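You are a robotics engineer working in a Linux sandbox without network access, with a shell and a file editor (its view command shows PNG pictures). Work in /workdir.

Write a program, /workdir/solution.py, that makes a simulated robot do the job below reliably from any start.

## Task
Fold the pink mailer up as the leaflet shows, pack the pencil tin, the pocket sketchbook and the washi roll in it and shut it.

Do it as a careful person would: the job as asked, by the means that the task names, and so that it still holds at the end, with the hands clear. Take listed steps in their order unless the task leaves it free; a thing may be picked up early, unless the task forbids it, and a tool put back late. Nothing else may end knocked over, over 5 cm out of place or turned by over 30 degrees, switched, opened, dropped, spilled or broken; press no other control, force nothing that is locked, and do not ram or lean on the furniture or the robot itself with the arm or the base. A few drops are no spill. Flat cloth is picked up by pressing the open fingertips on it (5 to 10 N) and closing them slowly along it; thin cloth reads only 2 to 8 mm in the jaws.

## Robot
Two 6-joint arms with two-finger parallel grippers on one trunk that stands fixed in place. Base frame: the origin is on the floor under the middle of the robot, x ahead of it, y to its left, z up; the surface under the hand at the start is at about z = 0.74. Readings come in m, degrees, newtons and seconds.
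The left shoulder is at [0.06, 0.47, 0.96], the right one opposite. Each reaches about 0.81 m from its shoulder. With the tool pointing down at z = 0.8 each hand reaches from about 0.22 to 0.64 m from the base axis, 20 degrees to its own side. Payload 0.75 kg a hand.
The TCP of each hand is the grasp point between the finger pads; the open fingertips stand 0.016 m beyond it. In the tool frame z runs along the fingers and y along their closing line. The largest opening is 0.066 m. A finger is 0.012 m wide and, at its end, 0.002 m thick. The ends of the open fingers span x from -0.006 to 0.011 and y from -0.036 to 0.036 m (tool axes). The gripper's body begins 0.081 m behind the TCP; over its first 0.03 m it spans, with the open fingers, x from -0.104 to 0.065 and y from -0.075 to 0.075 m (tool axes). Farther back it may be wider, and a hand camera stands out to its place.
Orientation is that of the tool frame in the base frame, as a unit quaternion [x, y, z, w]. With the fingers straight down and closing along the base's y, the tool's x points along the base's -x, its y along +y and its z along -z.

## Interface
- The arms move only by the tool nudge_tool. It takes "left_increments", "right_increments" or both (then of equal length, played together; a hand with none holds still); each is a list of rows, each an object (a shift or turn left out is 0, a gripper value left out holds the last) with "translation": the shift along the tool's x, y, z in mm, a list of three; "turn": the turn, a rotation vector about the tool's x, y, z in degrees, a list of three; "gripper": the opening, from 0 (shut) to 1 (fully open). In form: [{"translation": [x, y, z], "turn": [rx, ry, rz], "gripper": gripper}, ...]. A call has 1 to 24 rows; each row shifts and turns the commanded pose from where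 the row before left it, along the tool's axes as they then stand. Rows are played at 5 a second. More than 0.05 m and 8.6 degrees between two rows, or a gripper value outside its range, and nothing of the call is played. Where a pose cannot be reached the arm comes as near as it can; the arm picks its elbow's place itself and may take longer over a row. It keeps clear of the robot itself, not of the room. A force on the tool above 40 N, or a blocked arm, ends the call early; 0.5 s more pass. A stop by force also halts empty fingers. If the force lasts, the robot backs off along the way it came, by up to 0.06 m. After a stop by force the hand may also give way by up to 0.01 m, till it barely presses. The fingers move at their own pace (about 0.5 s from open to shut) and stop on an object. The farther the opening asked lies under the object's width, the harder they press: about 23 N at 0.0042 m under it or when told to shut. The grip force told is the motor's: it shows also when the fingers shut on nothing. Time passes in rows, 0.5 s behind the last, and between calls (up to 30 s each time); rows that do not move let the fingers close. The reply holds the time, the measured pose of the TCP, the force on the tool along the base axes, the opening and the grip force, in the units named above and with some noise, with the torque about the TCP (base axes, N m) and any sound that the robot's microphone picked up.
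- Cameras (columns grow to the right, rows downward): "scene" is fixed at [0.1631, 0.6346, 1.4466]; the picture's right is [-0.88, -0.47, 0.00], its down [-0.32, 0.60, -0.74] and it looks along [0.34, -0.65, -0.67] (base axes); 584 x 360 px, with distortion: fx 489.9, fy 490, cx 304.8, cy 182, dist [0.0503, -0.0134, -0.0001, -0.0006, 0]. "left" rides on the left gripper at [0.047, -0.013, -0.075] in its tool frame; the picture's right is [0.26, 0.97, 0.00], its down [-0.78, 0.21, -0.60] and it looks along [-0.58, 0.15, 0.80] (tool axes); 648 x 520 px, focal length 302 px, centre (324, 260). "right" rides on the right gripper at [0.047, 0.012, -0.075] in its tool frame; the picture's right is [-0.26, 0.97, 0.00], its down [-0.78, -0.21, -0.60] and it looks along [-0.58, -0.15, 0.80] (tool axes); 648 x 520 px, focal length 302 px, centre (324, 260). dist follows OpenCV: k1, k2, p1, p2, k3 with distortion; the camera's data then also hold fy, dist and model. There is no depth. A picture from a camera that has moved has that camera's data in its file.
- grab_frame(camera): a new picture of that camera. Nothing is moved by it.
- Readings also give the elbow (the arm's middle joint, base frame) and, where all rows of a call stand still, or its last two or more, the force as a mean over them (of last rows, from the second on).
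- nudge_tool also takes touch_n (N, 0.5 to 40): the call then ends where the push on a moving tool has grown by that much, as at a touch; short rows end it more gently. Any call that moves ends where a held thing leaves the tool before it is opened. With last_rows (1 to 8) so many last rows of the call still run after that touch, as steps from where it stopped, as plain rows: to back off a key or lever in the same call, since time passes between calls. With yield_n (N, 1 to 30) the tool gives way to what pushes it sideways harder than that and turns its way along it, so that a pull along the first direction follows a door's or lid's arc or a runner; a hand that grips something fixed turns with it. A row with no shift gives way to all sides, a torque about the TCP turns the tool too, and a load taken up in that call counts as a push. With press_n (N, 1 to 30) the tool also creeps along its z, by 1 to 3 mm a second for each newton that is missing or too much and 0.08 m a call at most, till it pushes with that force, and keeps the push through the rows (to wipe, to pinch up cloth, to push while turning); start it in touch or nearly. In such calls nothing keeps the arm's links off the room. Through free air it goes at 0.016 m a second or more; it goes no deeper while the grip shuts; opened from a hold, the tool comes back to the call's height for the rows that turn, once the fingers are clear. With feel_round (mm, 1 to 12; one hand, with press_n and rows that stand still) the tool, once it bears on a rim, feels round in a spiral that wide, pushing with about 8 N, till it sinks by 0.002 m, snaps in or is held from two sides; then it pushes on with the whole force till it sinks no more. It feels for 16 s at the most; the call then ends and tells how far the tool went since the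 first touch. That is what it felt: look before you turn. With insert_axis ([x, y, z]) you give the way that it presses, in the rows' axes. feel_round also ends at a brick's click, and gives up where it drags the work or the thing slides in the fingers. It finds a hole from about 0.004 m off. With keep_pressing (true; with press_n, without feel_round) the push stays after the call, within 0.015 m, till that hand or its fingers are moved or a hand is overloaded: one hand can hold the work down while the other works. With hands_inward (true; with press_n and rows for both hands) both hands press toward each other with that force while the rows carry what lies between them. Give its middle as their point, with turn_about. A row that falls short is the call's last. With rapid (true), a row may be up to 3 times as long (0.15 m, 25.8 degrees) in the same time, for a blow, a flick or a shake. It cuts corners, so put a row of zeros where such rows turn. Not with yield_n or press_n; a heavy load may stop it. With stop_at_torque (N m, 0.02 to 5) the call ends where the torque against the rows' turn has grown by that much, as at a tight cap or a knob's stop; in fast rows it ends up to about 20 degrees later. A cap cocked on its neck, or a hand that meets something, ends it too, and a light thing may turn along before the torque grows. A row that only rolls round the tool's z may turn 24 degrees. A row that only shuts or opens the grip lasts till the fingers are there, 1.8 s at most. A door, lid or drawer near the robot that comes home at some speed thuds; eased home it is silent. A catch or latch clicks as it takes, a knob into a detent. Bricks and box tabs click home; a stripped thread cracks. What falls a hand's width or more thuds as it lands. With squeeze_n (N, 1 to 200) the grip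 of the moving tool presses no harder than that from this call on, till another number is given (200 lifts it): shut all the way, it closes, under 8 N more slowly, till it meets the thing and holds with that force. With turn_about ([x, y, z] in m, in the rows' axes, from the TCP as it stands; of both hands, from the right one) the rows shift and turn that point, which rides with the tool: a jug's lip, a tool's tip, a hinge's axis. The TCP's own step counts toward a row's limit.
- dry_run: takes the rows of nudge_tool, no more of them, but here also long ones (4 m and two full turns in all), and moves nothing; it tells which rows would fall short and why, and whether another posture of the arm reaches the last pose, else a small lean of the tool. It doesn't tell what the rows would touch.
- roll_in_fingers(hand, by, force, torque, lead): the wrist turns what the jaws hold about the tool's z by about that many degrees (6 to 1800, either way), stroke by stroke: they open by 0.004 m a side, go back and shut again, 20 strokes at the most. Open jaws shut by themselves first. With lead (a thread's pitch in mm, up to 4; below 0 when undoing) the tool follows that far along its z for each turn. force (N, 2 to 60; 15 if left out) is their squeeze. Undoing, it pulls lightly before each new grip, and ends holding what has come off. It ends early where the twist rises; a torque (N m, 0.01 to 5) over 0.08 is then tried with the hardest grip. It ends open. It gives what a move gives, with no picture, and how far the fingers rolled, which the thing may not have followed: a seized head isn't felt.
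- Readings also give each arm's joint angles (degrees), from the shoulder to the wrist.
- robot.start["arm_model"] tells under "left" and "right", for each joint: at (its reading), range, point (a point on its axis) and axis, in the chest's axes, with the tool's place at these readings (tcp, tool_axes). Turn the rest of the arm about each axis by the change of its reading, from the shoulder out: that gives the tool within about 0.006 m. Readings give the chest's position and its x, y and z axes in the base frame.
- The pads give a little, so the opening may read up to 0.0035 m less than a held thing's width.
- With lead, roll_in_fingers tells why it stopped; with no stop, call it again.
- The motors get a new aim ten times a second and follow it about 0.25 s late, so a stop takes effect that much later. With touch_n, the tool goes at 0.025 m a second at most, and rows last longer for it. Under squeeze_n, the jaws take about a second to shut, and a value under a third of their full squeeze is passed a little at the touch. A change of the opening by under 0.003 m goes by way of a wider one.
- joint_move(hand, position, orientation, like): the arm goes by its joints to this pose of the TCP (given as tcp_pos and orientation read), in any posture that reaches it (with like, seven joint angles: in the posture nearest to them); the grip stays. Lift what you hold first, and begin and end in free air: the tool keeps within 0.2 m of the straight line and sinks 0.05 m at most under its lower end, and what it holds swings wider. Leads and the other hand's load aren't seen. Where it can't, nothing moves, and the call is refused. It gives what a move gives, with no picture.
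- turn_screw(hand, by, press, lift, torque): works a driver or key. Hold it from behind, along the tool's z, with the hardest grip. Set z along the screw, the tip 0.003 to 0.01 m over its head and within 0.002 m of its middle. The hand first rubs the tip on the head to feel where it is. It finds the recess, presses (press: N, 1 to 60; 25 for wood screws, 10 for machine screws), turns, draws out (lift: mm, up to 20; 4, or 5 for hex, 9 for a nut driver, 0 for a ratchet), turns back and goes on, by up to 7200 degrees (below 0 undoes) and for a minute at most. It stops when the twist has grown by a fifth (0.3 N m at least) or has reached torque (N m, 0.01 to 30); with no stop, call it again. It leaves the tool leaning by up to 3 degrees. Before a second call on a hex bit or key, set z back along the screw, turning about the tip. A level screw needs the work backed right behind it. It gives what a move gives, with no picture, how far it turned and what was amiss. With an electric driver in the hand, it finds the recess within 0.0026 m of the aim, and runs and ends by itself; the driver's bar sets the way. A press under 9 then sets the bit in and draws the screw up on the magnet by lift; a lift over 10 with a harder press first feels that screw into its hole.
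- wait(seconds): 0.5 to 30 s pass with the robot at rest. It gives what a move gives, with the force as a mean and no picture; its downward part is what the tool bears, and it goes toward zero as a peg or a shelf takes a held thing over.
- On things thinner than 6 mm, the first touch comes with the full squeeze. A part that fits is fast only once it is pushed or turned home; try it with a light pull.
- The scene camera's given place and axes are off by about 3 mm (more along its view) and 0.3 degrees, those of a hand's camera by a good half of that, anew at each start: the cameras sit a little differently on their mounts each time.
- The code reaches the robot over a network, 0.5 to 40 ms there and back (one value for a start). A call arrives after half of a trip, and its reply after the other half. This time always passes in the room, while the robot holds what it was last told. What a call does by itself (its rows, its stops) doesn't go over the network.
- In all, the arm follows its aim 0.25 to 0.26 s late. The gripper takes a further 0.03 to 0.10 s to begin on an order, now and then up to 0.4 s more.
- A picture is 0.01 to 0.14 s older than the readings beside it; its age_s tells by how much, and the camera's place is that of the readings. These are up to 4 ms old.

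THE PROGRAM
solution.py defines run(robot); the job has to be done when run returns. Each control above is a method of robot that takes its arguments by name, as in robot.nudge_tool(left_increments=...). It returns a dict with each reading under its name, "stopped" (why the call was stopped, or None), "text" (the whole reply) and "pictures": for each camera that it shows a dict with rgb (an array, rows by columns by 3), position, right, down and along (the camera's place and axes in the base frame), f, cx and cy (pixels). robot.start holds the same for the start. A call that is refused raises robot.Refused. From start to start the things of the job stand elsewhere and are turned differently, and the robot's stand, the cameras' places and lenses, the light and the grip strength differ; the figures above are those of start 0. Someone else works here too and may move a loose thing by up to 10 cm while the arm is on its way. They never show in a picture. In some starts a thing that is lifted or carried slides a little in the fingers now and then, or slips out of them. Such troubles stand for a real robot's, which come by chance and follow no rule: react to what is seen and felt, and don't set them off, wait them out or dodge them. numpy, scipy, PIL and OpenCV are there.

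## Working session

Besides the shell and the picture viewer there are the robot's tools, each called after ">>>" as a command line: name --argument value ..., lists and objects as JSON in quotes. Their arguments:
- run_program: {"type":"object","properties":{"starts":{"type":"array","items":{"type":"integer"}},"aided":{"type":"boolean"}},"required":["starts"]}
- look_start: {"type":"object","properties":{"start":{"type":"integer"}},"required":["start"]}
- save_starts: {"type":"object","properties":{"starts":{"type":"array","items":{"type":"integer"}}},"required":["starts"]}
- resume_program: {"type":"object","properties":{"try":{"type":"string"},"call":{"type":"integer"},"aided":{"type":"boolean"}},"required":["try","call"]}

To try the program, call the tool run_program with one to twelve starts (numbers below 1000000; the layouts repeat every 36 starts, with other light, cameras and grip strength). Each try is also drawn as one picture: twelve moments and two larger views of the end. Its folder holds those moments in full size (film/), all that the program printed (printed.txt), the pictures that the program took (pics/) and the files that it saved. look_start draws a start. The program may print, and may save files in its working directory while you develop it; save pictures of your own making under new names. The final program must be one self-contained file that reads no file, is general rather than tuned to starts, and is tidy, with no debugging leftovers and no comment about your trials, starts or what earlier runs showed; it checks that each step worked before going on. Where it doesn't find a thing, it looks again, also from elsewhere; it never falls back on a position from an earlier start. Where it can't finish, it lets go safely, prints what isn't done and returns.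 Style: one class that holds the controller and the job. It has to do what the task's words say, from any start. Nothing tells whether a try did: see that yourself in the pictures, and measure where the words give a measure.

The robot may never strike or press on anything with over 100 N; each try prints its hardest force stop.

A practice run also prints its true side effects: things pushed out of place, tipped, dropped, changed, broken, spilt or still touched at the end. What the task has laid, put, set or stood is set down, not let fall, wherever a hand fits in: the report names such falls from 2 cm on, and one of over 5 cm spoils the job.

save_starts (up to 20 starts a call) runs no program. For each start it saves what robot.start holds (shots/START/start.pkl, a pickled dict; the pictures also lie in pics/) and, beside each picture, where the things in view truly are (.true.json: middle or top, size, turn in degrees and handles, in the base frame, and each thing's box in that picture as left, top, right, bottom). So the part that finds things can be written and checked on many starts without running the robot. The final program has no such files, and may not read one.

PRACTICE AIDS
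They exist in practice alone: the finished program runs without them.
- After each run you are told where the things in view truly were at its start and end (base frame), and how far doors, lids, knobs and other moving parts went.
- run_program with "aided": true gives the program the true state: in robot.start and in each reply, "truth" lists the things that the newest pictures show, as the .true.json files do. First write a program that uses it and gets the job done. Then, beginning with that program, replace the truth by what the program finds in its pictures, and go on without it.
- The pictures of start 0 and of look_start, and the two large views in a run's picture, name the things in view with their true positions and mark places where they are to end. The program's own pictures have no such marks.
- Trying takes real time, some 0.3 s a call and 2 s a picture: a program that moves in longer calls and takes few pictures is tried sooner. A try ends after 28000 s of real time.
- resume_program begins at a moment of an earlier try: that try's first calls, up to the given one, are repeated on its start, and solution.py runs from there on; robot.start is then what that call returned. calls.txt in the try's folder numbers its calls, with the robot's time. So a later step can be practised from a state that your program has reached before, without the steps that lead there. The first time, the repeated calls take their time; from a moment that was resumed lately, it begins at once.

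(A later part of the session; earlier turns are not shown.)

```bash
cd /workdir; cat src/a_vision.py src/b_sight.py
```

```text
# ---------------------------------------------------------------- pictures

Shot = namedtuple('Shot', 'camera joints pose lens colour')
PINK = np.array([0, 1, .7], np.float32)
CAMERAS = ('scene', *HANDS)
GRID = corners(np.arange(-100, 900, 4), np.arange(-700, 700, 4), [TABLE]).reshape(250, 350, 3)


def develop(camera, picture, joints, table):
    """A picture without distortion, as the logarithms of green, of red over green and of blue over green, less the table's.

    What the black arms hide is not a number.
    """
    lens = np.array([[picture['f'], 0, picture['cx'] - .5], [0, picture.get('fy', picture['f']), picture['cy'] - .5], [0, 0, 1]])
    rgb = cv2.undistort(picture['rgb'], lens, np.array(picture['dist'])) if 'dist' in picture else picture['rgb']
    red, green, blue = np.log(rgb.astype(np.float32) + 8).transpose(2, 0, 1)
    colour = np.dstack([green, red - green, blue - green]) - np.float32(table)
    smooth, size = cv2.blur(colour, (3, 3)), 5 if camera == 'scene' else 11
    light, redder, bluer = smooth.transpose(2, 0, 1)
    black = np.uint8((light < -1.05) & (np.abs(redder) < .2) & (bluer < .3) | (light + np.maximum(redder, bluer).clip(0) < -1.7))
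    black = cv2.morphologyEx(cv2.morphologyEx(black, cv2.MORPH_OPEN, np.ones((size, size))), cv2.MORPH_CLOSE, np.ones((15, 15)))
    colour[cv2.dilate(black, np.ones((5, 5))) > 0] = np.nan
    pose = frame(np.array([picture[axis] for axis in ('right', 'down', 'along')]).T, np.array(picture['position']) * 1000)
    return Shot(camera, joints, pose, lens, colour)


def project(shot, points):
    seen = (points - shot.pose[:3, 3]) @ (shot.pose[:3, :3] @ shot.lens.T)
    return seen[..., :2] / np.maximum(seen[..., 2:], 1)


def sample(image, pixels):
    return cv2.remap(image, np.float32(pixels), None, cv2.INTER_LINEAR, borderValue=(np.nan,) * 4)


def vote(measure, middle, width):
    """1 well over the middle, -1 well under it and 0 where nothing is seen."""
    return np.nan_to_num(np.clip((measure - middle) / width, -1, 1))


def pinkness(colour):
    return vote(colour @ PINK, .19, .08)


def find_blank(shots):
    """The pose at which the flat blank best covers the pink seen on the table, and the share of it that was seen."""
    votes = np.clip(sum(pinkness(sample(shot.colour, project(shot, GRID))) for shot in shots), -1, 1)
    best = -np.inf, None
    for yaw in range(-180, 180, 4):
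        mask = np.zeros((151, 151), np.float32)
        for panel in PANELS.values():
            cv2.fillConvexPoly(mask, np.int32(panel.outline @ spin(Z, yaw)[1::-1, :2].T * 4 + 75 * 16), 1, shift=4)
        scores = cv2.filter2D(votes, -1, 2 * mask - cv2.dilate(mask, np.ones((9, 9))), borderType=cv2.BORDER_CONSTANT)
        x, y, _ = GRID.reshape(-1, 3)[scores.argmax()]
        best = max(best, (scores.max() / mask.sum(), planar(x, y, yaw)), key=lambda pair: pair[0])
    return best


def covered(shot, votes, polygons):
    """The sum of the votes, in a picture of half the size, that convex polygons cover."""
    mask = np.zeros(votes.shape, np.uint8)
    pixels = np.int32(np.clip(project(shot, np.concatenate(polygons)) * 8 - 4, -1e5, 1e5))
    for end, polygon in zip(itertools.accumulate(map(len, polygons)), polygons):
        cv2.fillConvexPoly(mask, cv2.convexHull(pixels[end - len(polygon):end]), 1, shift=4)
    return cv2.mean(votes, mask)[0] * cv2.countNonZero(mask)


def halved(votes):
    return cv2.resize(votes, None, fx=.5, fy=.5, interpolation=cv2.INTER_AREA)


def search(score, start, spreads):
    """Climbs a score along one parameter after the other, at first in wide steps; it costs to leave the start."""
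    x, best = np.array(start, float), score(np.array(start, float))
    for steps in (-2, -1.5, -1, -.5, .5, 1, 1.5, 2), (-1, -.5, -.25, .25, .5, 1), (-.25, -.1, .1, .25), (-.1, .1):
        for i in np.flatnonzero(spreads):
            trials = x + np.outer(steps, np.eye(len(x))[i] * spreads[i])
            scores = [score(trial) - (((trial - start) / (spreads + 1e-9)) ** 2).sum() for trial in trials]
            if max(scores) > best:
                x, best = trials[np.argmax(scores)], max(scores)
    return x


def card_edges():
    """Points along the panels' outlines: the point, the way out, the panel's number, and that of the crease there or 0."""
    names, edges = list(PANELS), []
    for number, (name, panel) in enumerate(PANELS.items()):
        joined = [(k, ConvexHull(other.outline).equations) for k, (key, other) in enumerate(PANELS.items())
                  if other.parent == name or key == panel.parent]
        for a, b in zip(panel.outline, np.roll(panel.outline, -1, 0)):
            out = unit((a - b)[::-1] * [1, -1])
            out *= np.sign(out @ (a - panel.outline.mean(0)))
            for point in np.linspace(a, b, int(norm(a - b) / 5) + 2)[1:-1]:
                crease = [max(k, number) for k, sides in joined if (sides @ [*(point + out * .2), 1]).max() < 0]
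                edges.append((*point, CARD / 2, *out, 0, number, max(crease, default=0)))
    edges = np.array(edges)
    lineage = np.eye(len(names))
    for number, name in enumerate(CREASES, 1):
        lineage[number] += lineage[names.index(PANELS[name].parent)]
    return edges[:, :3], edges[:, 3:6], edges[:, 6].astype(int), edges[:, 7].astype(int), lineage[:, 1:]


EDGE_POINT, EDGE_OUT, EDGE_PANEL, EDGE_CREASE, LINEAGE = card_edges()
SIDES = [ConvexHull(panel.outline).equations for panel in PANELS.values()]


def seen_edges(eye, poses, angles):
    """The edge points of the panels' faces that an eye sees, with their ways out and along, and their panels' numbers."""
    eyes = apply(inv(poses), eye[None])[:, 0]
    facing = np.sign(eyes[EDGE_PANEL, 2] - CARD / 2)
    bend = np.r_[90, angles][EDGE_CREASE] * facing * (EDGE_CREASE > 0)
    inset = CARD / 2 * np.tan(np.radians(np.clip(bend, 0, 130) / 2))
    local = EDGE_POINT + np.outer(facing * CARD / 2, Z) - EDGE_OUT * inset[:, None]
    R = poses[EDGE_PANEL, :3, :3]
    points, out, along = [np.einsum('nij,nj->ni', R, v) for v in (local, EDGE_OUT, np.cross(Z, EDGE_OUT))]
    points += poses[EDGE_PANEL, :3, 3]
    ray = eyes[EDGE_PANEL] - local
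    seen = ((EDGE_CREASE == 0) | (np.abs(bend) > 30)) & (np.abs(ray[:, 2]) > .12 * norm(ray, axis=1))
    for number, (there, origin, sides) in enumerate(zip(apply(inv(poses), points - out), eyes, SIDES)):
        share = (CARD / 2 - there[:, 2]) / (origin[2] - there[:, 2])
        crossing = there[:, :2] + (origin[:2] - there[:, :2]) * share[:, None]
        seen &= (EDGE_PANEL == number) | (share < 0) | (share > 1) | ((crossing @ sides[:, :2].T + sides[:, 2]).max(1) > 2)
    return points[seen], out[seen], along[seen], EDGE_PANEL[seen]


def edge_misses(shot, points, out, along, reach):
    """For edge points, how many pixels farther out the pink face ends, how sure that is, and pixels gained by a shift."""
    pixels = project(shot, points)
    tangent = project(shot, points + along) - pixels
    tangent /= norm(tangent, axis=1, keepdims=True) + 1e-9
    normal = tangent[:, ::-1] * [1, -1]
    normal *= np.sign(((project(shot, points + out) - pixels) * normal).sum(1, keepdims=True))
    steps = np.arange(-reach - 1.5, reach + 2, .5)
    lines = pixels[:, None] + normal[:, None] * steps[:, None]
    profile = sum(sample(shot.colour, lines + tangent[:, None] * side) for side in (-1.5, 0, 1.5)) / 3
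    pink, light, steps = profile @ PINK, profile[..., 0], steps[3:-3]
    strength = np.clip(pink[:, :-6] - pink[:, 6:], 0, .45) / .3 + np.minimum(np.abs(light[:, :-6] - light[:, 6:]), .6) / .5
    strength = np.nan_to_num(strength) * (pink[:, :-6] > .2)
    best = (strength * np.exp(-.7 * (steps / reach) ** 2)).argmax(1)
    peak = strength[np.arange(len(best)), best]
    sharp = np.nan_to_num(np.clip(pink[:, 2:-4] - pink[:, 4:-2], 0, 1) / .3 + np.abs(light[:, 2:-4] - light[:, 4:-2]) / .7) ** 2
    sharp *= np.abs(steps - steps[best, None]) < 1.6
    misses = sharp @ steps / (sharp.sum(1) + 1e-9)
    sure = np.where(np.isfinite(pink).all(1), np.clip(peak * 2 - .5, 0, 1), np.nan)
    gain = ((project(shot, points[:, None] + np.eye(3)) - pixels[:, None]) * normal[:, None]).sum(2)
    return misses, sure, gain


def nudged(T, step):
    """A pose turned about its own origin and shifted, in base axes."""
    return frame(spin(step[:3], 1) @ T[:3, :3], T[:3, 3] + step[3:])


def twists(axes, points):
    """The motion for a degree about each axis through its point."""
    return np.radians(np.c_[axes, np.cross(points, axes)])


def free_twists(T):
    return np.r_[twists(np.eye(3), T[:3, 3]), np.eye(6)[3:]]


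Fit = namedtuple('Fit', 'box fold shots information found')
HINGES = np.array([PANELS[name].hinge for name in CREASES]), np.cross([PANELS[name].out for name in CREASES], Z)


def fit_edges(shots, box, fold, spreads, reaches):
    """Fits the box's turn and place, the creases and the cameras' poses to the edges in the pictures.

    spreads tells how far each of these may be off. found gives, by panel, the edge points that agree and those in view.
    """
    x, first = np.zeros(len(spreads)), 3 + len(CREASES)
    for reach in *reaches, None:
        here = nudged(box, np.r_[0, 0, x[:3], 0])
        angles = np.array([fold[name] for name in CREASES]) + x[3:first]
        moved = [shot._replace(pose=nudged(shot.pose, step)) for shot, step in zip(shots, x[first:].reshape(-1, 6))]
        if reach is None:
            return Fit(here, dict(zip(CREASES, angles)), moved, information, dict(zip(PANELS, found.T)))
        poses = here @ np.array(list(panel_poses(dict(zip(CREASES, angles))).values()))
        hinges = twists(np.einsum('nij,nj->ni', poses[1:, :3, :3], HINGES[1]), apply(poses[1:], HINGES[0][:, None])[:, 0])
        rows = []
        for number, shot in enumerate(moved):
            points, out, along, panels = seen_edges(shot.pose[:3, 3], poses, angles)
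            misses, sure, gain = edge_misses(shot, points, out, along, reach)
            wrench, slopes = np.c_[np.cross(points, gain), gain], np.zeros((len(points), len(x)))
            slopes[:, :3], slopes[:, 3:first] = wrench @ free_twists(here)[2:5].T, wrench @ hinges.T * LINEAGE[panels]
            slopes[:, first + 6 * number:][:, :6] = -wrench @ free_twists(shot.pose).T
            rows.append([part[np.isfinite(sure)] for part in (slopes, misses, sure, panels)])
        slopes, misses, sure, panels = map(np.concatenate, zip(*rows))
        step, prior = np.zeros(len(x)), np.diag(1 / spreads ** 2)
        for scale in reach, reach / 2.5, reach / 4:
            weights = sure / (1 + ((misses - slopes @ step) / scale) ** 2) ** 2 / max(1.5, reach / 4) ** 2
            information = slopes.T * weights @ slopes
            step = np.linalg.solve(information + prior, slopes.T @ (weights * misses) - prior @ x)
        x += step
        agree = (sure > .3) & (np.abs(misses - slopes @ step) < 1.5)
        found = np.array([np.bincount(panels, counted, len(PANELS)) for counted in (agree, None)])


def fit_outline(shots, box, fold, spreads):
    """The box's pose and crease angles at which the card best covers the pink in the pictures."""
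    votes = [halved(pinkness(shot.colour)) for shot in shots]
    outlines = [np.c_[panel.outline, np.full(len(panel.outline), CARD / 2)] for panel in PANELS.values()]

    def state(x):
        return nudged(box, np.r_[0, 0, x[:3], 0]), {name: fold[name] + by for name, by in zip(CREASES, x[3:])}

    def score(x):
        here, angles = state(x)
        polygons = [apply(here @ T, outline) for T, outline in zip(panel_poses(angles).values(), outlines)]
        return sum(covered(shot, own, polygons) for shot, own in zip(shots, votes)) / 15

    return state(search(score, np.zeros(len(spreads)), spreads))


def find_table_edge(shots, near):
    """The way from the table's front edge to its back, and how far along that way the edge lies."""
    colours = [sample(shot.colour, project(shot, GRID)) for shot in shots]
    votes = sum(vote(-norm(colour * [.1, 1, 1], axis=2), -.11, .03) * (pinkness(colour) < 0) for colour in colours)
    close = norm(GRID - near, axis=2) < 400
    votes, points, best = np.clip(votes, -1, 1)[close], GRID[close] - near, (-np.inf,)
    for angle in range(-60, 61, 2):
        ahead = spin(Z, angle) @ X
        counts = np.histogram(points @ ahead, 60, (-240, 0), weights=votes)[0]
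        steps = np.correlate(counts, np.repeat([-1, 1], 8))
        best = max(best, (steps.max(), angle, near @ ahead - 208 + 4 * steps.argmax()))
    return spin(Z, best[1]) @ X, best[2]


# ---------------------------------------------------------------- the things to pack

Thing = namedtuple('Thing', 'size spot has_colour')  # the jaws close across the first measure; the spot is in the box
THINGS = {'pencil tin': Thing((34, 72, 16), (-29, 0), lambda red, blue: (blue - red > .5) & (blue > .25)),
          'pocket sketchbook': Thing((50, 38, 17), (21, 27), lambda red, blue: (red < -.12) & (blue < .05)),
          'washi roll': Thing((44, 44, 16), (21, -18), lambda red, blue: (red > .45) & (blue < -.45) & (red - blue > 1.15))}
Place = namedtuple('Place', 'pose size')
TRAY, TRAY_FLOOR = (140, 240, 10), 6


def outline_points(place):
    """Points round the top of a block."""
    ring = np.array([(-1, -1, 2), (1, -1, 2), (1, 1, 2), (-1, 1, 2), (-1, -1, 2)]) * place.size / 2
    return apply(place.pose, np.concatenate([np.linspace(a, b, int(norm(a - b) / 8) + 2) for a, b in zip(ring, ring[1:])]))


def beyond(place, points):
    """How far points lie outside a block, seen from above."""
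    return (np.abs((points - place.pose[:3, 3]) @ place.pose[:3, :2]) - np.array(place.size[:2]) / 2).max(-1)


def on_level(shot, pixels, z):
    rays = np.c_[pixels, np.ones(len(pixels))] @ inv(shot.lens).T @ shot.pose[:3, :3].T
    return shot.pose[:3, 3] + rays * (z - shot.pose[2, 3]) / np.minimum(rays[:, 2:], -.1)


def find_thing(shot, name, floor):
    """The patch of a thing's colour that is most like one of its faces: the misfit, and the thing's place."""
    light, red, blue = cv2.blur(shot.colour, (3, 3)).transpose(2, 0, 1)
    (a, b, c), _, has_colour = THINGS[name]
    mask, best = has_colour(red, blue), (np.inf, None)
    count, labels, stats, _ = cv2.connectedComponentsWithStats(cv2.morphologyEx(np.uint8(mask), cv2.MORPH_CLOSE, np.ones((9, 9))))
    for label in 1 + np.flatnonzero(stats[1:, 4] > 30):
        patch = mask & (labels == label)
        pixels = np.argwhere(patch & (light > np.percentile(light[patch], 60) - .4))[:, ::-1]
        level = floor(on_level(shot, pixels, TABLE + c).mean(0))
        for size, unlikely in ((a, b, c), 0), ((c, b, a), 4), ((c, a, b), 6):
            middle, sides, yaw = cv2.minAreaRect(np.float32(on_level(shot, pixels, level + size[2])[:, :2]))
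            for turn, seen in (0, sides), (90, sides[::-1]):
                misfit = np.abs(np.subtract(seen, size[:2])).sum() + unlikely
                if misfit < best[0] and norm(np.subtract(middle, (400, 0))) < 600:
                    best = misfit, Place(planar(*middle, yaw + turn, level), size)
    return best


def find_tray(shots, middle):
    """The wooden tray round a point."""
    votes = [halved(vote(shot.colour @ np.float32([0, 1, -1]), .2, .06) * (pinkness(shot.colour) < 0) - (pinkness(shot.colour) > 0))
             for shot in shots]

    def tray(x):
        return Place(planar(*middle[:2] + x[1:], x[0]), TRAY)

    def score(x):
        return sum(covered(shot, own, [outline_points(tray(x))]) for shot, own in zip(shots, votes)) / 15

    return tray(search(score, np.zeros(3), np.array([45, 20, 20])))

    # ------------------------------------------------------------ seeing

    def raw_shot(self, camera, picture=None):
        picture = picture or self.robot.grab_frame(camera=camera)['pictures'][camera]
        return develop(camera, picture, self.joints(camera) if camera in HANDS else None, self.table_colour[camera])

    def calibrated(self, shot):
        arm = self.correction(shot.camera, shot.joints, self.offsets[shot.camera]) if shot.camera in HANDS else np.eye(4)
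        return shot._replace(pose=arm @ shot.pose @ self.mount[shot.camera])

    def shot(self, camera):
        return self.calibrated(self.raw_shot(camera))

    def viewpoints(self, hand, targets, azimuths, tilts, distances):
        """Free poses, in the order given, in which the hand's camera sees a target beyond the fingers, and their joint angles."""
        eye = self.eye[hand]
        ray = aim(eye[:3, :3] @ [0, -.42, 1], Y)
        poses = []
        for target, tilt, distance, azimuth, roll in itertools.product(targets, tilts, distances, azimuths, range(0, 360, 45)):
            R = aim(pointing(azimuth, tilt), spin(Z, roll) @ Y) @ ray.T
            poses.append(frame(R, target - pointing(azimuth, tilt) * distance - R @ eye[:3, 3]))
        poses = np.array(poses)
        poses = poses[self.reach(hand, poses, OPEN) > 7]
        return poses, inverse(hand, self.box @ poses)

    def view(self, hand, target, azimuths, tilts, distances):
        """Takes the hand's camera to where it sees a point of the box frame."""
        poses, q = self.viewpoints(hand, [target], azimuths, tilts, distances)
        cloud = thinned(self.obstacles(), 14)
        if self.holding:
            cloud = np.r_[cloud, self.arm_points(self.holding, self.here(self.holding))]
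        effort = np.abs(q - self.joints(hand)).max(1) + np.abs(q[:, 5]) / 3 + np.arange(len(q))
        for pose in poses[effort.argsort()]:
            if hand_distance(pose, OPEN, cloud) > 22:
                w = Way(pose, OPEN, np.zeros(3), {})
                self.make_way(hand, [w])
                return self.travel(hand, w)
        self.travel(hand, self.parked(hand))

    def find_mailer(self):
        shots = [self.raw_shot(camera, self.now['pictures'][camera]) for camera in CAMERAS]
        self.eye = {shot.camera: inv(self.reading(shot.camera)) @ shot.pose for shot in shots[1:]}
        for aside in None, 0, -120:
            if aside is not None:
                for hand in HANDS:
                    self.travel(hand, shifted(self.parked(hand), Y * aside * -SIDE[hand]))
                shots = list(map(self.raw_shot, CAMERAS))
            share, box = find_blank(shots)
            if share > .7:
                self.box = box
                self.rear = apply(box, EDGE_POINT)[:, 0].max()
                return
        raise Halt('the flat mailer was not found')

    def measure(self, camera):
        """A picture of the flat blank, and the camera's true pose from it if the blank's edges fit."""
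        shot, still = self.raw_shot(camera), np.full(len(CREASES), 1e-3)
        seen, _ = fit_outline([shot], self.box, self.fold, np.r_[5, 25, 25, still * 0])
        fit = fit_edges([shot._replace(pose=self.box @ inv(seen) @ shot.pose)], self.box, self.fold,
                        np.r_[still[:3], still, [4] * 3, [25] * 3], (24, 16, 10, 6, 4, 3, 3)[3 * (camera == 'scene'):])
        agree, in_view = sum(fit.found.values())
        self.say('measure', camera, agree, in_view)
        if agree < max(70, .7 * in_view):
            return []
        around = sample(shot.colour, project(fit.shots[0], apply(self.box, EDGE_POINT + EDGE_OUT * 30))[None])[0]
        around = around[norm(around * [.2, 1, 1], axis=1) < .16]
        table = np.median(around, 0) * .7 if len(around) > 20 else np.zeros(3)
        self.table_colour[camera] += table
        spread = inv(fit.information[-6:, -6:]) + np.diag([.03] * 3 + [.2] * 3) ** 2
        return [(shot._replace(colour=shot.colour - table), fit.shots[0].pose, np.linalg.cholesky(inv(spread)).T)]

    def calibrate(self):
        """Looks at the flat blank from several postures and finds the errors of the joints' readings and of the cameras' places."""
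        views = []
        for hand in HANDS:
            self.travel(OTHER[hand], self.parked(OTHER[hand]))
            targets = [np.array([x, y, 0]) for x, y in ((0, 40), (-70, 0), (70, 0), (0, 130))]
            poses, q = self.viewpoints(hand, targets, range(0, 360, 40), (15, 32), (250, 300))
            scaled, good = q / [25, 25, 30, 50, 25, 120], 0
            novelty = 2 - norm(scaled - np.median(scaled, 0), axis=1)
            for number in range(8):
                best = novelty.argmax()
                novelty = np.minimum(novelty if number else np.inf, norm(scaled - scaled[best], axis=1))
                self.travel(hand, Way(poses[best], OPEN, np.zeros(3), {}))
                views += self.measure(hand)
                if sum(shot.camera == hand for shot, *_ in views) == 4:
                    break
            else:
                raise Halt(f'the {hand} camera does not see the mailer')
            self.travel(hand, self.parked(hand))
        views += self.measure('scene')
        start = self.box
        spreads = np.r_[[1.2, .3, .3, 2, 2, 2] * 2, .3, .3, .3, 3, 3, 5, [.17, .17, .17, 1.5, 1.5, 2] * 2, 5, 30, 30]

        def misfit(x):
            values = x * spreads
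            self.offsets = dict(zip(HANDS, values[:12].reshape(2, 6)))
            self.mount = {camera: nudged(np.eye(4), step) for camera, step in zip(CAMERAS, values[12:30].reshape(3, 6))}
            self.box = nudged(start, np.r_[0, 0, values[30:], 0])
            poses = [start @ inv(self.box) @ self.calibrated(shot).pose for shot, *_ in views]
            return np.concatenate([x] + [weight @ np.r_[rotvec(seen[:3, :3] @ T[:3, :3].T), seen[:3, 3] - T[:3, 3]]
                                         for T, (_, seen, weight) in zip(poses, views)])

        before = dict(self.offsets)
        chi = misfit(least_squares(misfit, np.zeros(len(spreads)), loss='soft_l1', f_scale=3, ftol=1e-4).x)
        self.say('calibrated', (chi ** 2).sum(), len(chi), *self.offsets.values())
        for hand in HANDS:
            self.goal[hand] = forward(hand, inverse(hand, self.goal[hand]) + self.offsets[hand] - before[hand])
        return [self.calibrated(shot) for shot, *_ in views]

    def survey(self, shots):
        """Finds the table's edge, the things and their tray; the leaflet stands somewhere behind the blank."""
        self.ahead, self.front = find_table_edge(shots, self.box[:3, 3])
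        self.rear = (apply(self.box, EDGE_POINT) @ self.ahead).max() + 10
        for name in THINGS:
            shots.append(self.find(name, shots))
        middle = np.mean([place.pose[:3, 3] for place in self.places.values()], 0)
        self.tray = find_tray(shots[-4:], middle)

    def floor(self, point):
        """The height of what a thing at this point lies on."""
        if beyond(Place(self.box, (150, 100)), point) < 0:
            return TABLE + CARD
        return TABLE + TRAY_FLOOR * (not self.tray or beyond(self.tray, point) < 8)

    def find(self, name, shots=(), hand='left'):
        """Finds a thing from straight above; it is sought where other pictures show its colour, then all over the table."""
        hints = sorted((find_thing(shot, name, self.floor) for shot in [*shots, self.shot('scene')]), key=lambda pair: pair[0])
        points = [place.pose[:3, 3] for misfit, place in hints[:1] if misfit < 25]
        points += [place.pose[:3, 3] for place in (self.places.get(name), self.tray) if place]
        points += [self.box[:3, 3]] + [np.array([x, y, TABLE]) for y in (300, 100, -100) for x in (330, 500)]
        for number in range(12):
            if not points:
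                break
            point = points.pop(0)
            self.view(hand, apply(inv(self.box), point), (0, 90, 180, 270) if number % 2 else (45, 135, 225, 315), (6, 18, 30), (230, 280, 190))
            shot = self.shot(hand)
            misfit, place = find_thing(shot, name, self.floor)
            self.say('find', name, misfit, place and place.pose[:3, 3], place and place.size)
            if misfit < 40 and norm(place.pose[:2, 3] - point[:2]) > 45:
                points.insert(0, place.pose[:3, 3])
            elif misfit < 12:
                self.places[name] = place
                return shot
        raise Halt(f'the {name} was not found')

    def look(self, *moved):
        """Measures where the mailer is and how far its creases are folded; the moved ones may be far off."""
        fixed = [f'{side} {part}' for side in self.latched for part in SIDE_WALL]
        creases = np.array([.3 if name in fixed else 16 if name in moved else 1.5 if abs(self.fold[name]) < 3 else 4 for name in CREASES])
        for azimuths in (25, 0, 50), (-20, 60, -45):
            for hand in HANDS:
                if hand != self.holding:
                    self.view(hand, np.array([0, 25, 40]), [90 + SIDE[hand] * (90 - a) for a in azimuths], (35, 44, 53, 25), (310, 360, 420))
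            shots = list(map(self.shot, CAMERAS))
            box, fold = fit_outline(shots, self.box, self.fold, np.r_[4, 10, 10, creases * (creases > 3)])
            play = [[.05] * 3 + [.3] * 3 if camera == 'scene' else [.4] * 3 + [2] * 3 if camera == self.holding else [.15] * 3 + [.7] * 3
                    for camera in CAMERAS]
            fit = fit_edges(shots, box, fold, np.r_[3, 8, 8, creases, np.ravel(play)], (8, 6, 4, 3, 3))
            agree, in_view = sum(fit.found.values())
            self.checked(fit, moved)
            self.box, self.fold = fit.box, fit.fold
            if agree > max(100, .5 * in_view):
                return
            creases = creases * 2
        raise Halt('the mailer is not seen as it should be')
```

```bash
cd /workdir; cat o; grep -h -E "NOTE|STOP" runs/08[3-9]*/out.txt | sed -E 's/^[0-9]+ //; s/[0-9.]+/N/g' | sort | uniq -c | sort -rn | head -12 | cut -c1-220; cat dev/fake.py dev/feas.py
```

```text
#!/bin/bash
# o run [from to] : log without routine lines; with a range everything
d=$(ls -d /workdir/runs/${1}* | tail -1)
if [ -n "$2" ]; then awk -v a=$2 -v b=$3 '$1>=a && $1<=b' $d/out.txt; else grep -v -E '^[0-9]+ (\.|travel|tool|room|measure|nip|closed|plan|hold|find) ' $d/out.txt; fi | sed 's/array//g; s/np.float64//g; s/  */ /g; s/\[ /[/g; s/ cpu[0-9]*//'
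     13 STOP row N (right hand): the force on the tool passed its limit at N N (the re
      9 NOTE right hand out of reach, approached as far as the arm can: row N (row N: joint N at its end (N is at the shoulder); short by N m and N degrees)
      7 NOTE right hand out of reach, approached as far as the arm can: row N (row N: the arm would meet the robot's body; short by N m and N degrees)
      5 STOP row N (left hand): the force on the tool passed its limit at N N (the rea
      4 STOP stopped in row N (left hand): the force on the tool passed its limit at N N (the readings are from after the stop); the commanded pose is now the mea
      4 NOTE stopped in row N (left hand): the force on the tool passed its limit at N N (the readings are from after the stop); the commanded pose is now the measured one
      3 STOP stopped in row N (right hand): the force on the tool passed its limit at N N (the readings are from after the stop); the commanded pose is now the me
      3 NOTE stopped in row N (right hand): the force on the tool passed its limit at N N (the readings are from after the stop); the commanded pose is now the measured one
      2 STOP row N (right hand): the force on the tool changed by as much as was asked;
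      2 STOP row N (left hand): the force on the tool changed by as much as was asked; 
      2 NOTE left hand out of reach, approached as far as the arm can: row N (row N: the arm can't take that pose from this posture; short by N m and N degrees)
      1 STOP row N (right hand): the force on the tool passed its limit at N N (the r
import sys; sys.path.insert(0,'/workdir/dev')
from harness import *
class FakeRobot:
    def __init__(s,n=29):
        s.start=pickle.load(open(f'/workdir/shots/{n}/start.pkl','rb')); s.o={k:v for k,v in s.start.items() if k not in('pictures','truth','text')}; s.o['stopped']=None; s.o['text']=''; s.calls=0; s.rows=0
        s.T={h:frame(Rotation.from_quat(s.o[h+'_orientation']).as_matrix(),np.array(s.o[h+'_tcp_pos'])*1000) for h in HANDS}
    def nudge_tool(s,**a):
        s.calls+=1
        for h in HANDS:
            for r in a.get(h+'_increments',[]):
                s.rows+=1
                assert norm(r.get('translation',[0,0,0]))<=50 and norm(r.get('turn',[0,0,0]))<=8.6
                s.T[h]=s.T[h]@frame(spin(r.get('turn',[0,0,0]),1),r.get('translation',[0,0,0]))
                if 'gripper' in r: s.o[h+'_finger_gap']=max(r['gripper']*.066,.06*('squeeze_n' in a))
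            q=inverse(h,s.T[h]); s.o[h+'_joint angles']=np.insert(q,2,0); s.o[h+'_tcp_pos']=s.T[h][:3,3]/1000; s.o[h+'_orientation']=Rotation.from_matrix(s.T[h][:3,:3]).as_quat()
        return dict(s.o)
    def wait(s,seconds): return dict(s.o)
class Off(Packer):
    quiet=('braced','lid','rolled','released','press','pinched','closed','carried','pressed','slid','travel','tool')
    def __init__(s,box,**fold):
        super().__init__(FakeRobot()); s.box=box; s.t=time.time()
        s.bias={h:np.zeros(6) for h in HANDS}
        s.set(**fold)
    def set(s,**fold):
        for k in CREASES:
            if ab(k) in fold: s.fold[k]=float(fold[ab(k)])
    def say(s,*a):
        if isinstance(a[0],list): return
        if a[0]=='travel' and a[2]<5 or a[0] not in s.quiet: print(*[round(float(x),1) if isinstance(x,float) else x for x in a],f'({time.time()-s.t:.1f}s)'); s.t=time.time()
    def peek(s,*a): return ''
    def miss(s,h): return np.zeros(3)
    def explain(s,hand,ways,touched):
        out=[]
        for w in ways:
            fold={**s.fold,**w.fold}; P=panel_poses(fold); q=inverse(hand,s.box@w.pose)
            t=[(s.reach(hand,w.pose[None],w.gap)[0],'reach%s'%np.minimum(q-LIMITS[0],LIMITS[1]-q).argmin())]
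            if s.holding==OTHER[hand]: t.append((hand_distance(w.pose,w.gap,s.arm_points(s.holding,s.here(s.holding)))-4,'hand'))
            for n in CREASES:
                c=apply(P[n],panel_points(n)); c=c[c[:,2]>5]
                t.append((hand_distance(w.pose,w.gap,c,BODY)-5,'B'+ab(n)))
                if n not in touched: t.append((hand_distance(w.pose,w.gap,c,FINGERS)+2,'F'+ab(n)))
            out.append('%.0f:%s'%min(t))
        print('   ',' '.join(out),ways[1].pose[:3,2].round(2)*100,ways[-2].pose[:3,2].round(2)*100,ways[1].pose[:3,0].round(1))
    def roomiest(s,hand,strokes,touched):
        strokes=list(strokes)
        try: w=super().roomiest(hand,strokes,touched)
        except Halt:
            s.explain(hand,max(strokes,key=lambda k:s.clearance(hand,k,touched)),touched); raise
        if s.clearance(hand,w,touched)<3: s.explain(hand,w,touched)
        return w
from fake import *
import multiprocessing as mp
class F(Off):
    def say(s,*a):
        if a[0]=='room': s.rooms.append(a[3])
        if a[0]=='plan': s.rooms.append(a[2])
        if a[0] in('hold','seat'): s.rooms.append(a[1])
        if a[0]=='nip': s.rooms.append(a[2])
    def explain(s,*a): pass
    def mark(s): pass
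    def travel(s,hand,to): s.goal[hand]=s.box@to.pose; s.gap[hand]=to.gap
    def move(s,paths,*a,**k):
        for h,w in paths.items(): s.goal[h]=s.box@w[-1].pose; s.gap[h]=w[-1].gap
    def settle(s,*a): pass
    def opening(s,h): return 60
    def route(s,hand,name,contacts,others):
        r=super().route(hand,name,contacts,others); s.rooms.append(s.reach(hand,r,0).min()); return r
P=dict(LIW=20,RIW=20,RLW=18)
E=dict(P,FW=69,BW=62,LFE=85,LBE=85,RFE=85,RBE=85)
def left(s):
    s.brace('right'); s.open_lid('left',-100); s.set(L=-45)
    s.roll_over('left'); s.seat('left',True)
def right(s):
    s.lift('right','right outer wall','right inner wall',[(214,-20)],100,[(-81,0,66)],1.5,16); s.set(ROW=48,RWT=3)
    s.roll_over('right'); s.seat('right',False)
def lid(s):
    s.hold_lid('left'); s.bend('right','tuck flap','tuck flap',[243],140); s.fold_wing('right'); s.fold_wing('left')
def close(s):
    s.lower_lid('right'); s.set(L=21); s.tuck('right')
LW=dict(E,FW=83,BW=83,L=-45,LOW=90,LWT=84,LIW=96,LFE=90,LBE=90,RFE=90,RBE=90)
RW=dict(LW,ROW=90,RWT=80,RIW=100)
ST={'nipL':({},lambda s:s.start('left inner wall')),
 'nipR':({},lambda s:s.start('right inner wall')),
 'nipW':({},lambda s:s.start('right lid wing')),
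 'back1':(P,lambda s:s.lift('right','back wall','right lid wing',[(103,196.5)],108,[(-20,0),(-40,0),(-60,0),(-60,-25)],1.5)),
 'nipF':(dict(P,BW=66),lambda s:s.start('front wall')),
 'front':(dict(P,BW=66,FW=16),lambda s:s.lift('right','front wall','front wall',[(24,-114.3),(44,-114.3),(62,-114.3)],144,[(-25,30),(-45,30),(-60,25)],3,22)),
 'back2':(dict(P,BW=42,L=2),lambda s:s.bend_back_wall()),
 **{'ear'+h[0]+e[0]:(dict(P,BW=62,FW=62),lambda s,h=h,e=e:s.swing(h,e,165)) for h in HANDS for e in('front','back')},
 'liftL':(E,lambda s:s.lift('left','left outer wall','left inner wall',[(-214,-20)],100,[(20,0),(40,0),(0,0)],1.5,16)),'left':(dict(E,LOW=48,LWT=3),left),'right':(LW,right),'lid':(RW,lid),'close':(dict(RW,LLW=95,RLW=90,TF=70),close)}
def one(a):
    name,p=a; s=F(planar(*p[:3]),**ST[name][0]); s.rear=(*p,np.inf)[3]; s.rooms=[]; t=time.time()
    try: ST[name][1](s); e=''
    except Halt as x: e='X'
    return ','.join('%.0f'%r for r in s.rooms)+e, time.time()-t
if __name__=='__main__':
    names=sys.argv[1].split(','); poses=eval(sys.argv[2])
    with mp.Pool(2) as pool: R=pool.map(one,[(n,p) for p in poses for n in names],1)
    print(names,['%.1f'%np.mean([r[1] for r in R[i::len(names)]]) for i in range(len(names))])
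    for i,p in enumerate(poses): print(*p,':',' | '.join(r[0] for r in R[i*len(names):][:len(names)]))
```

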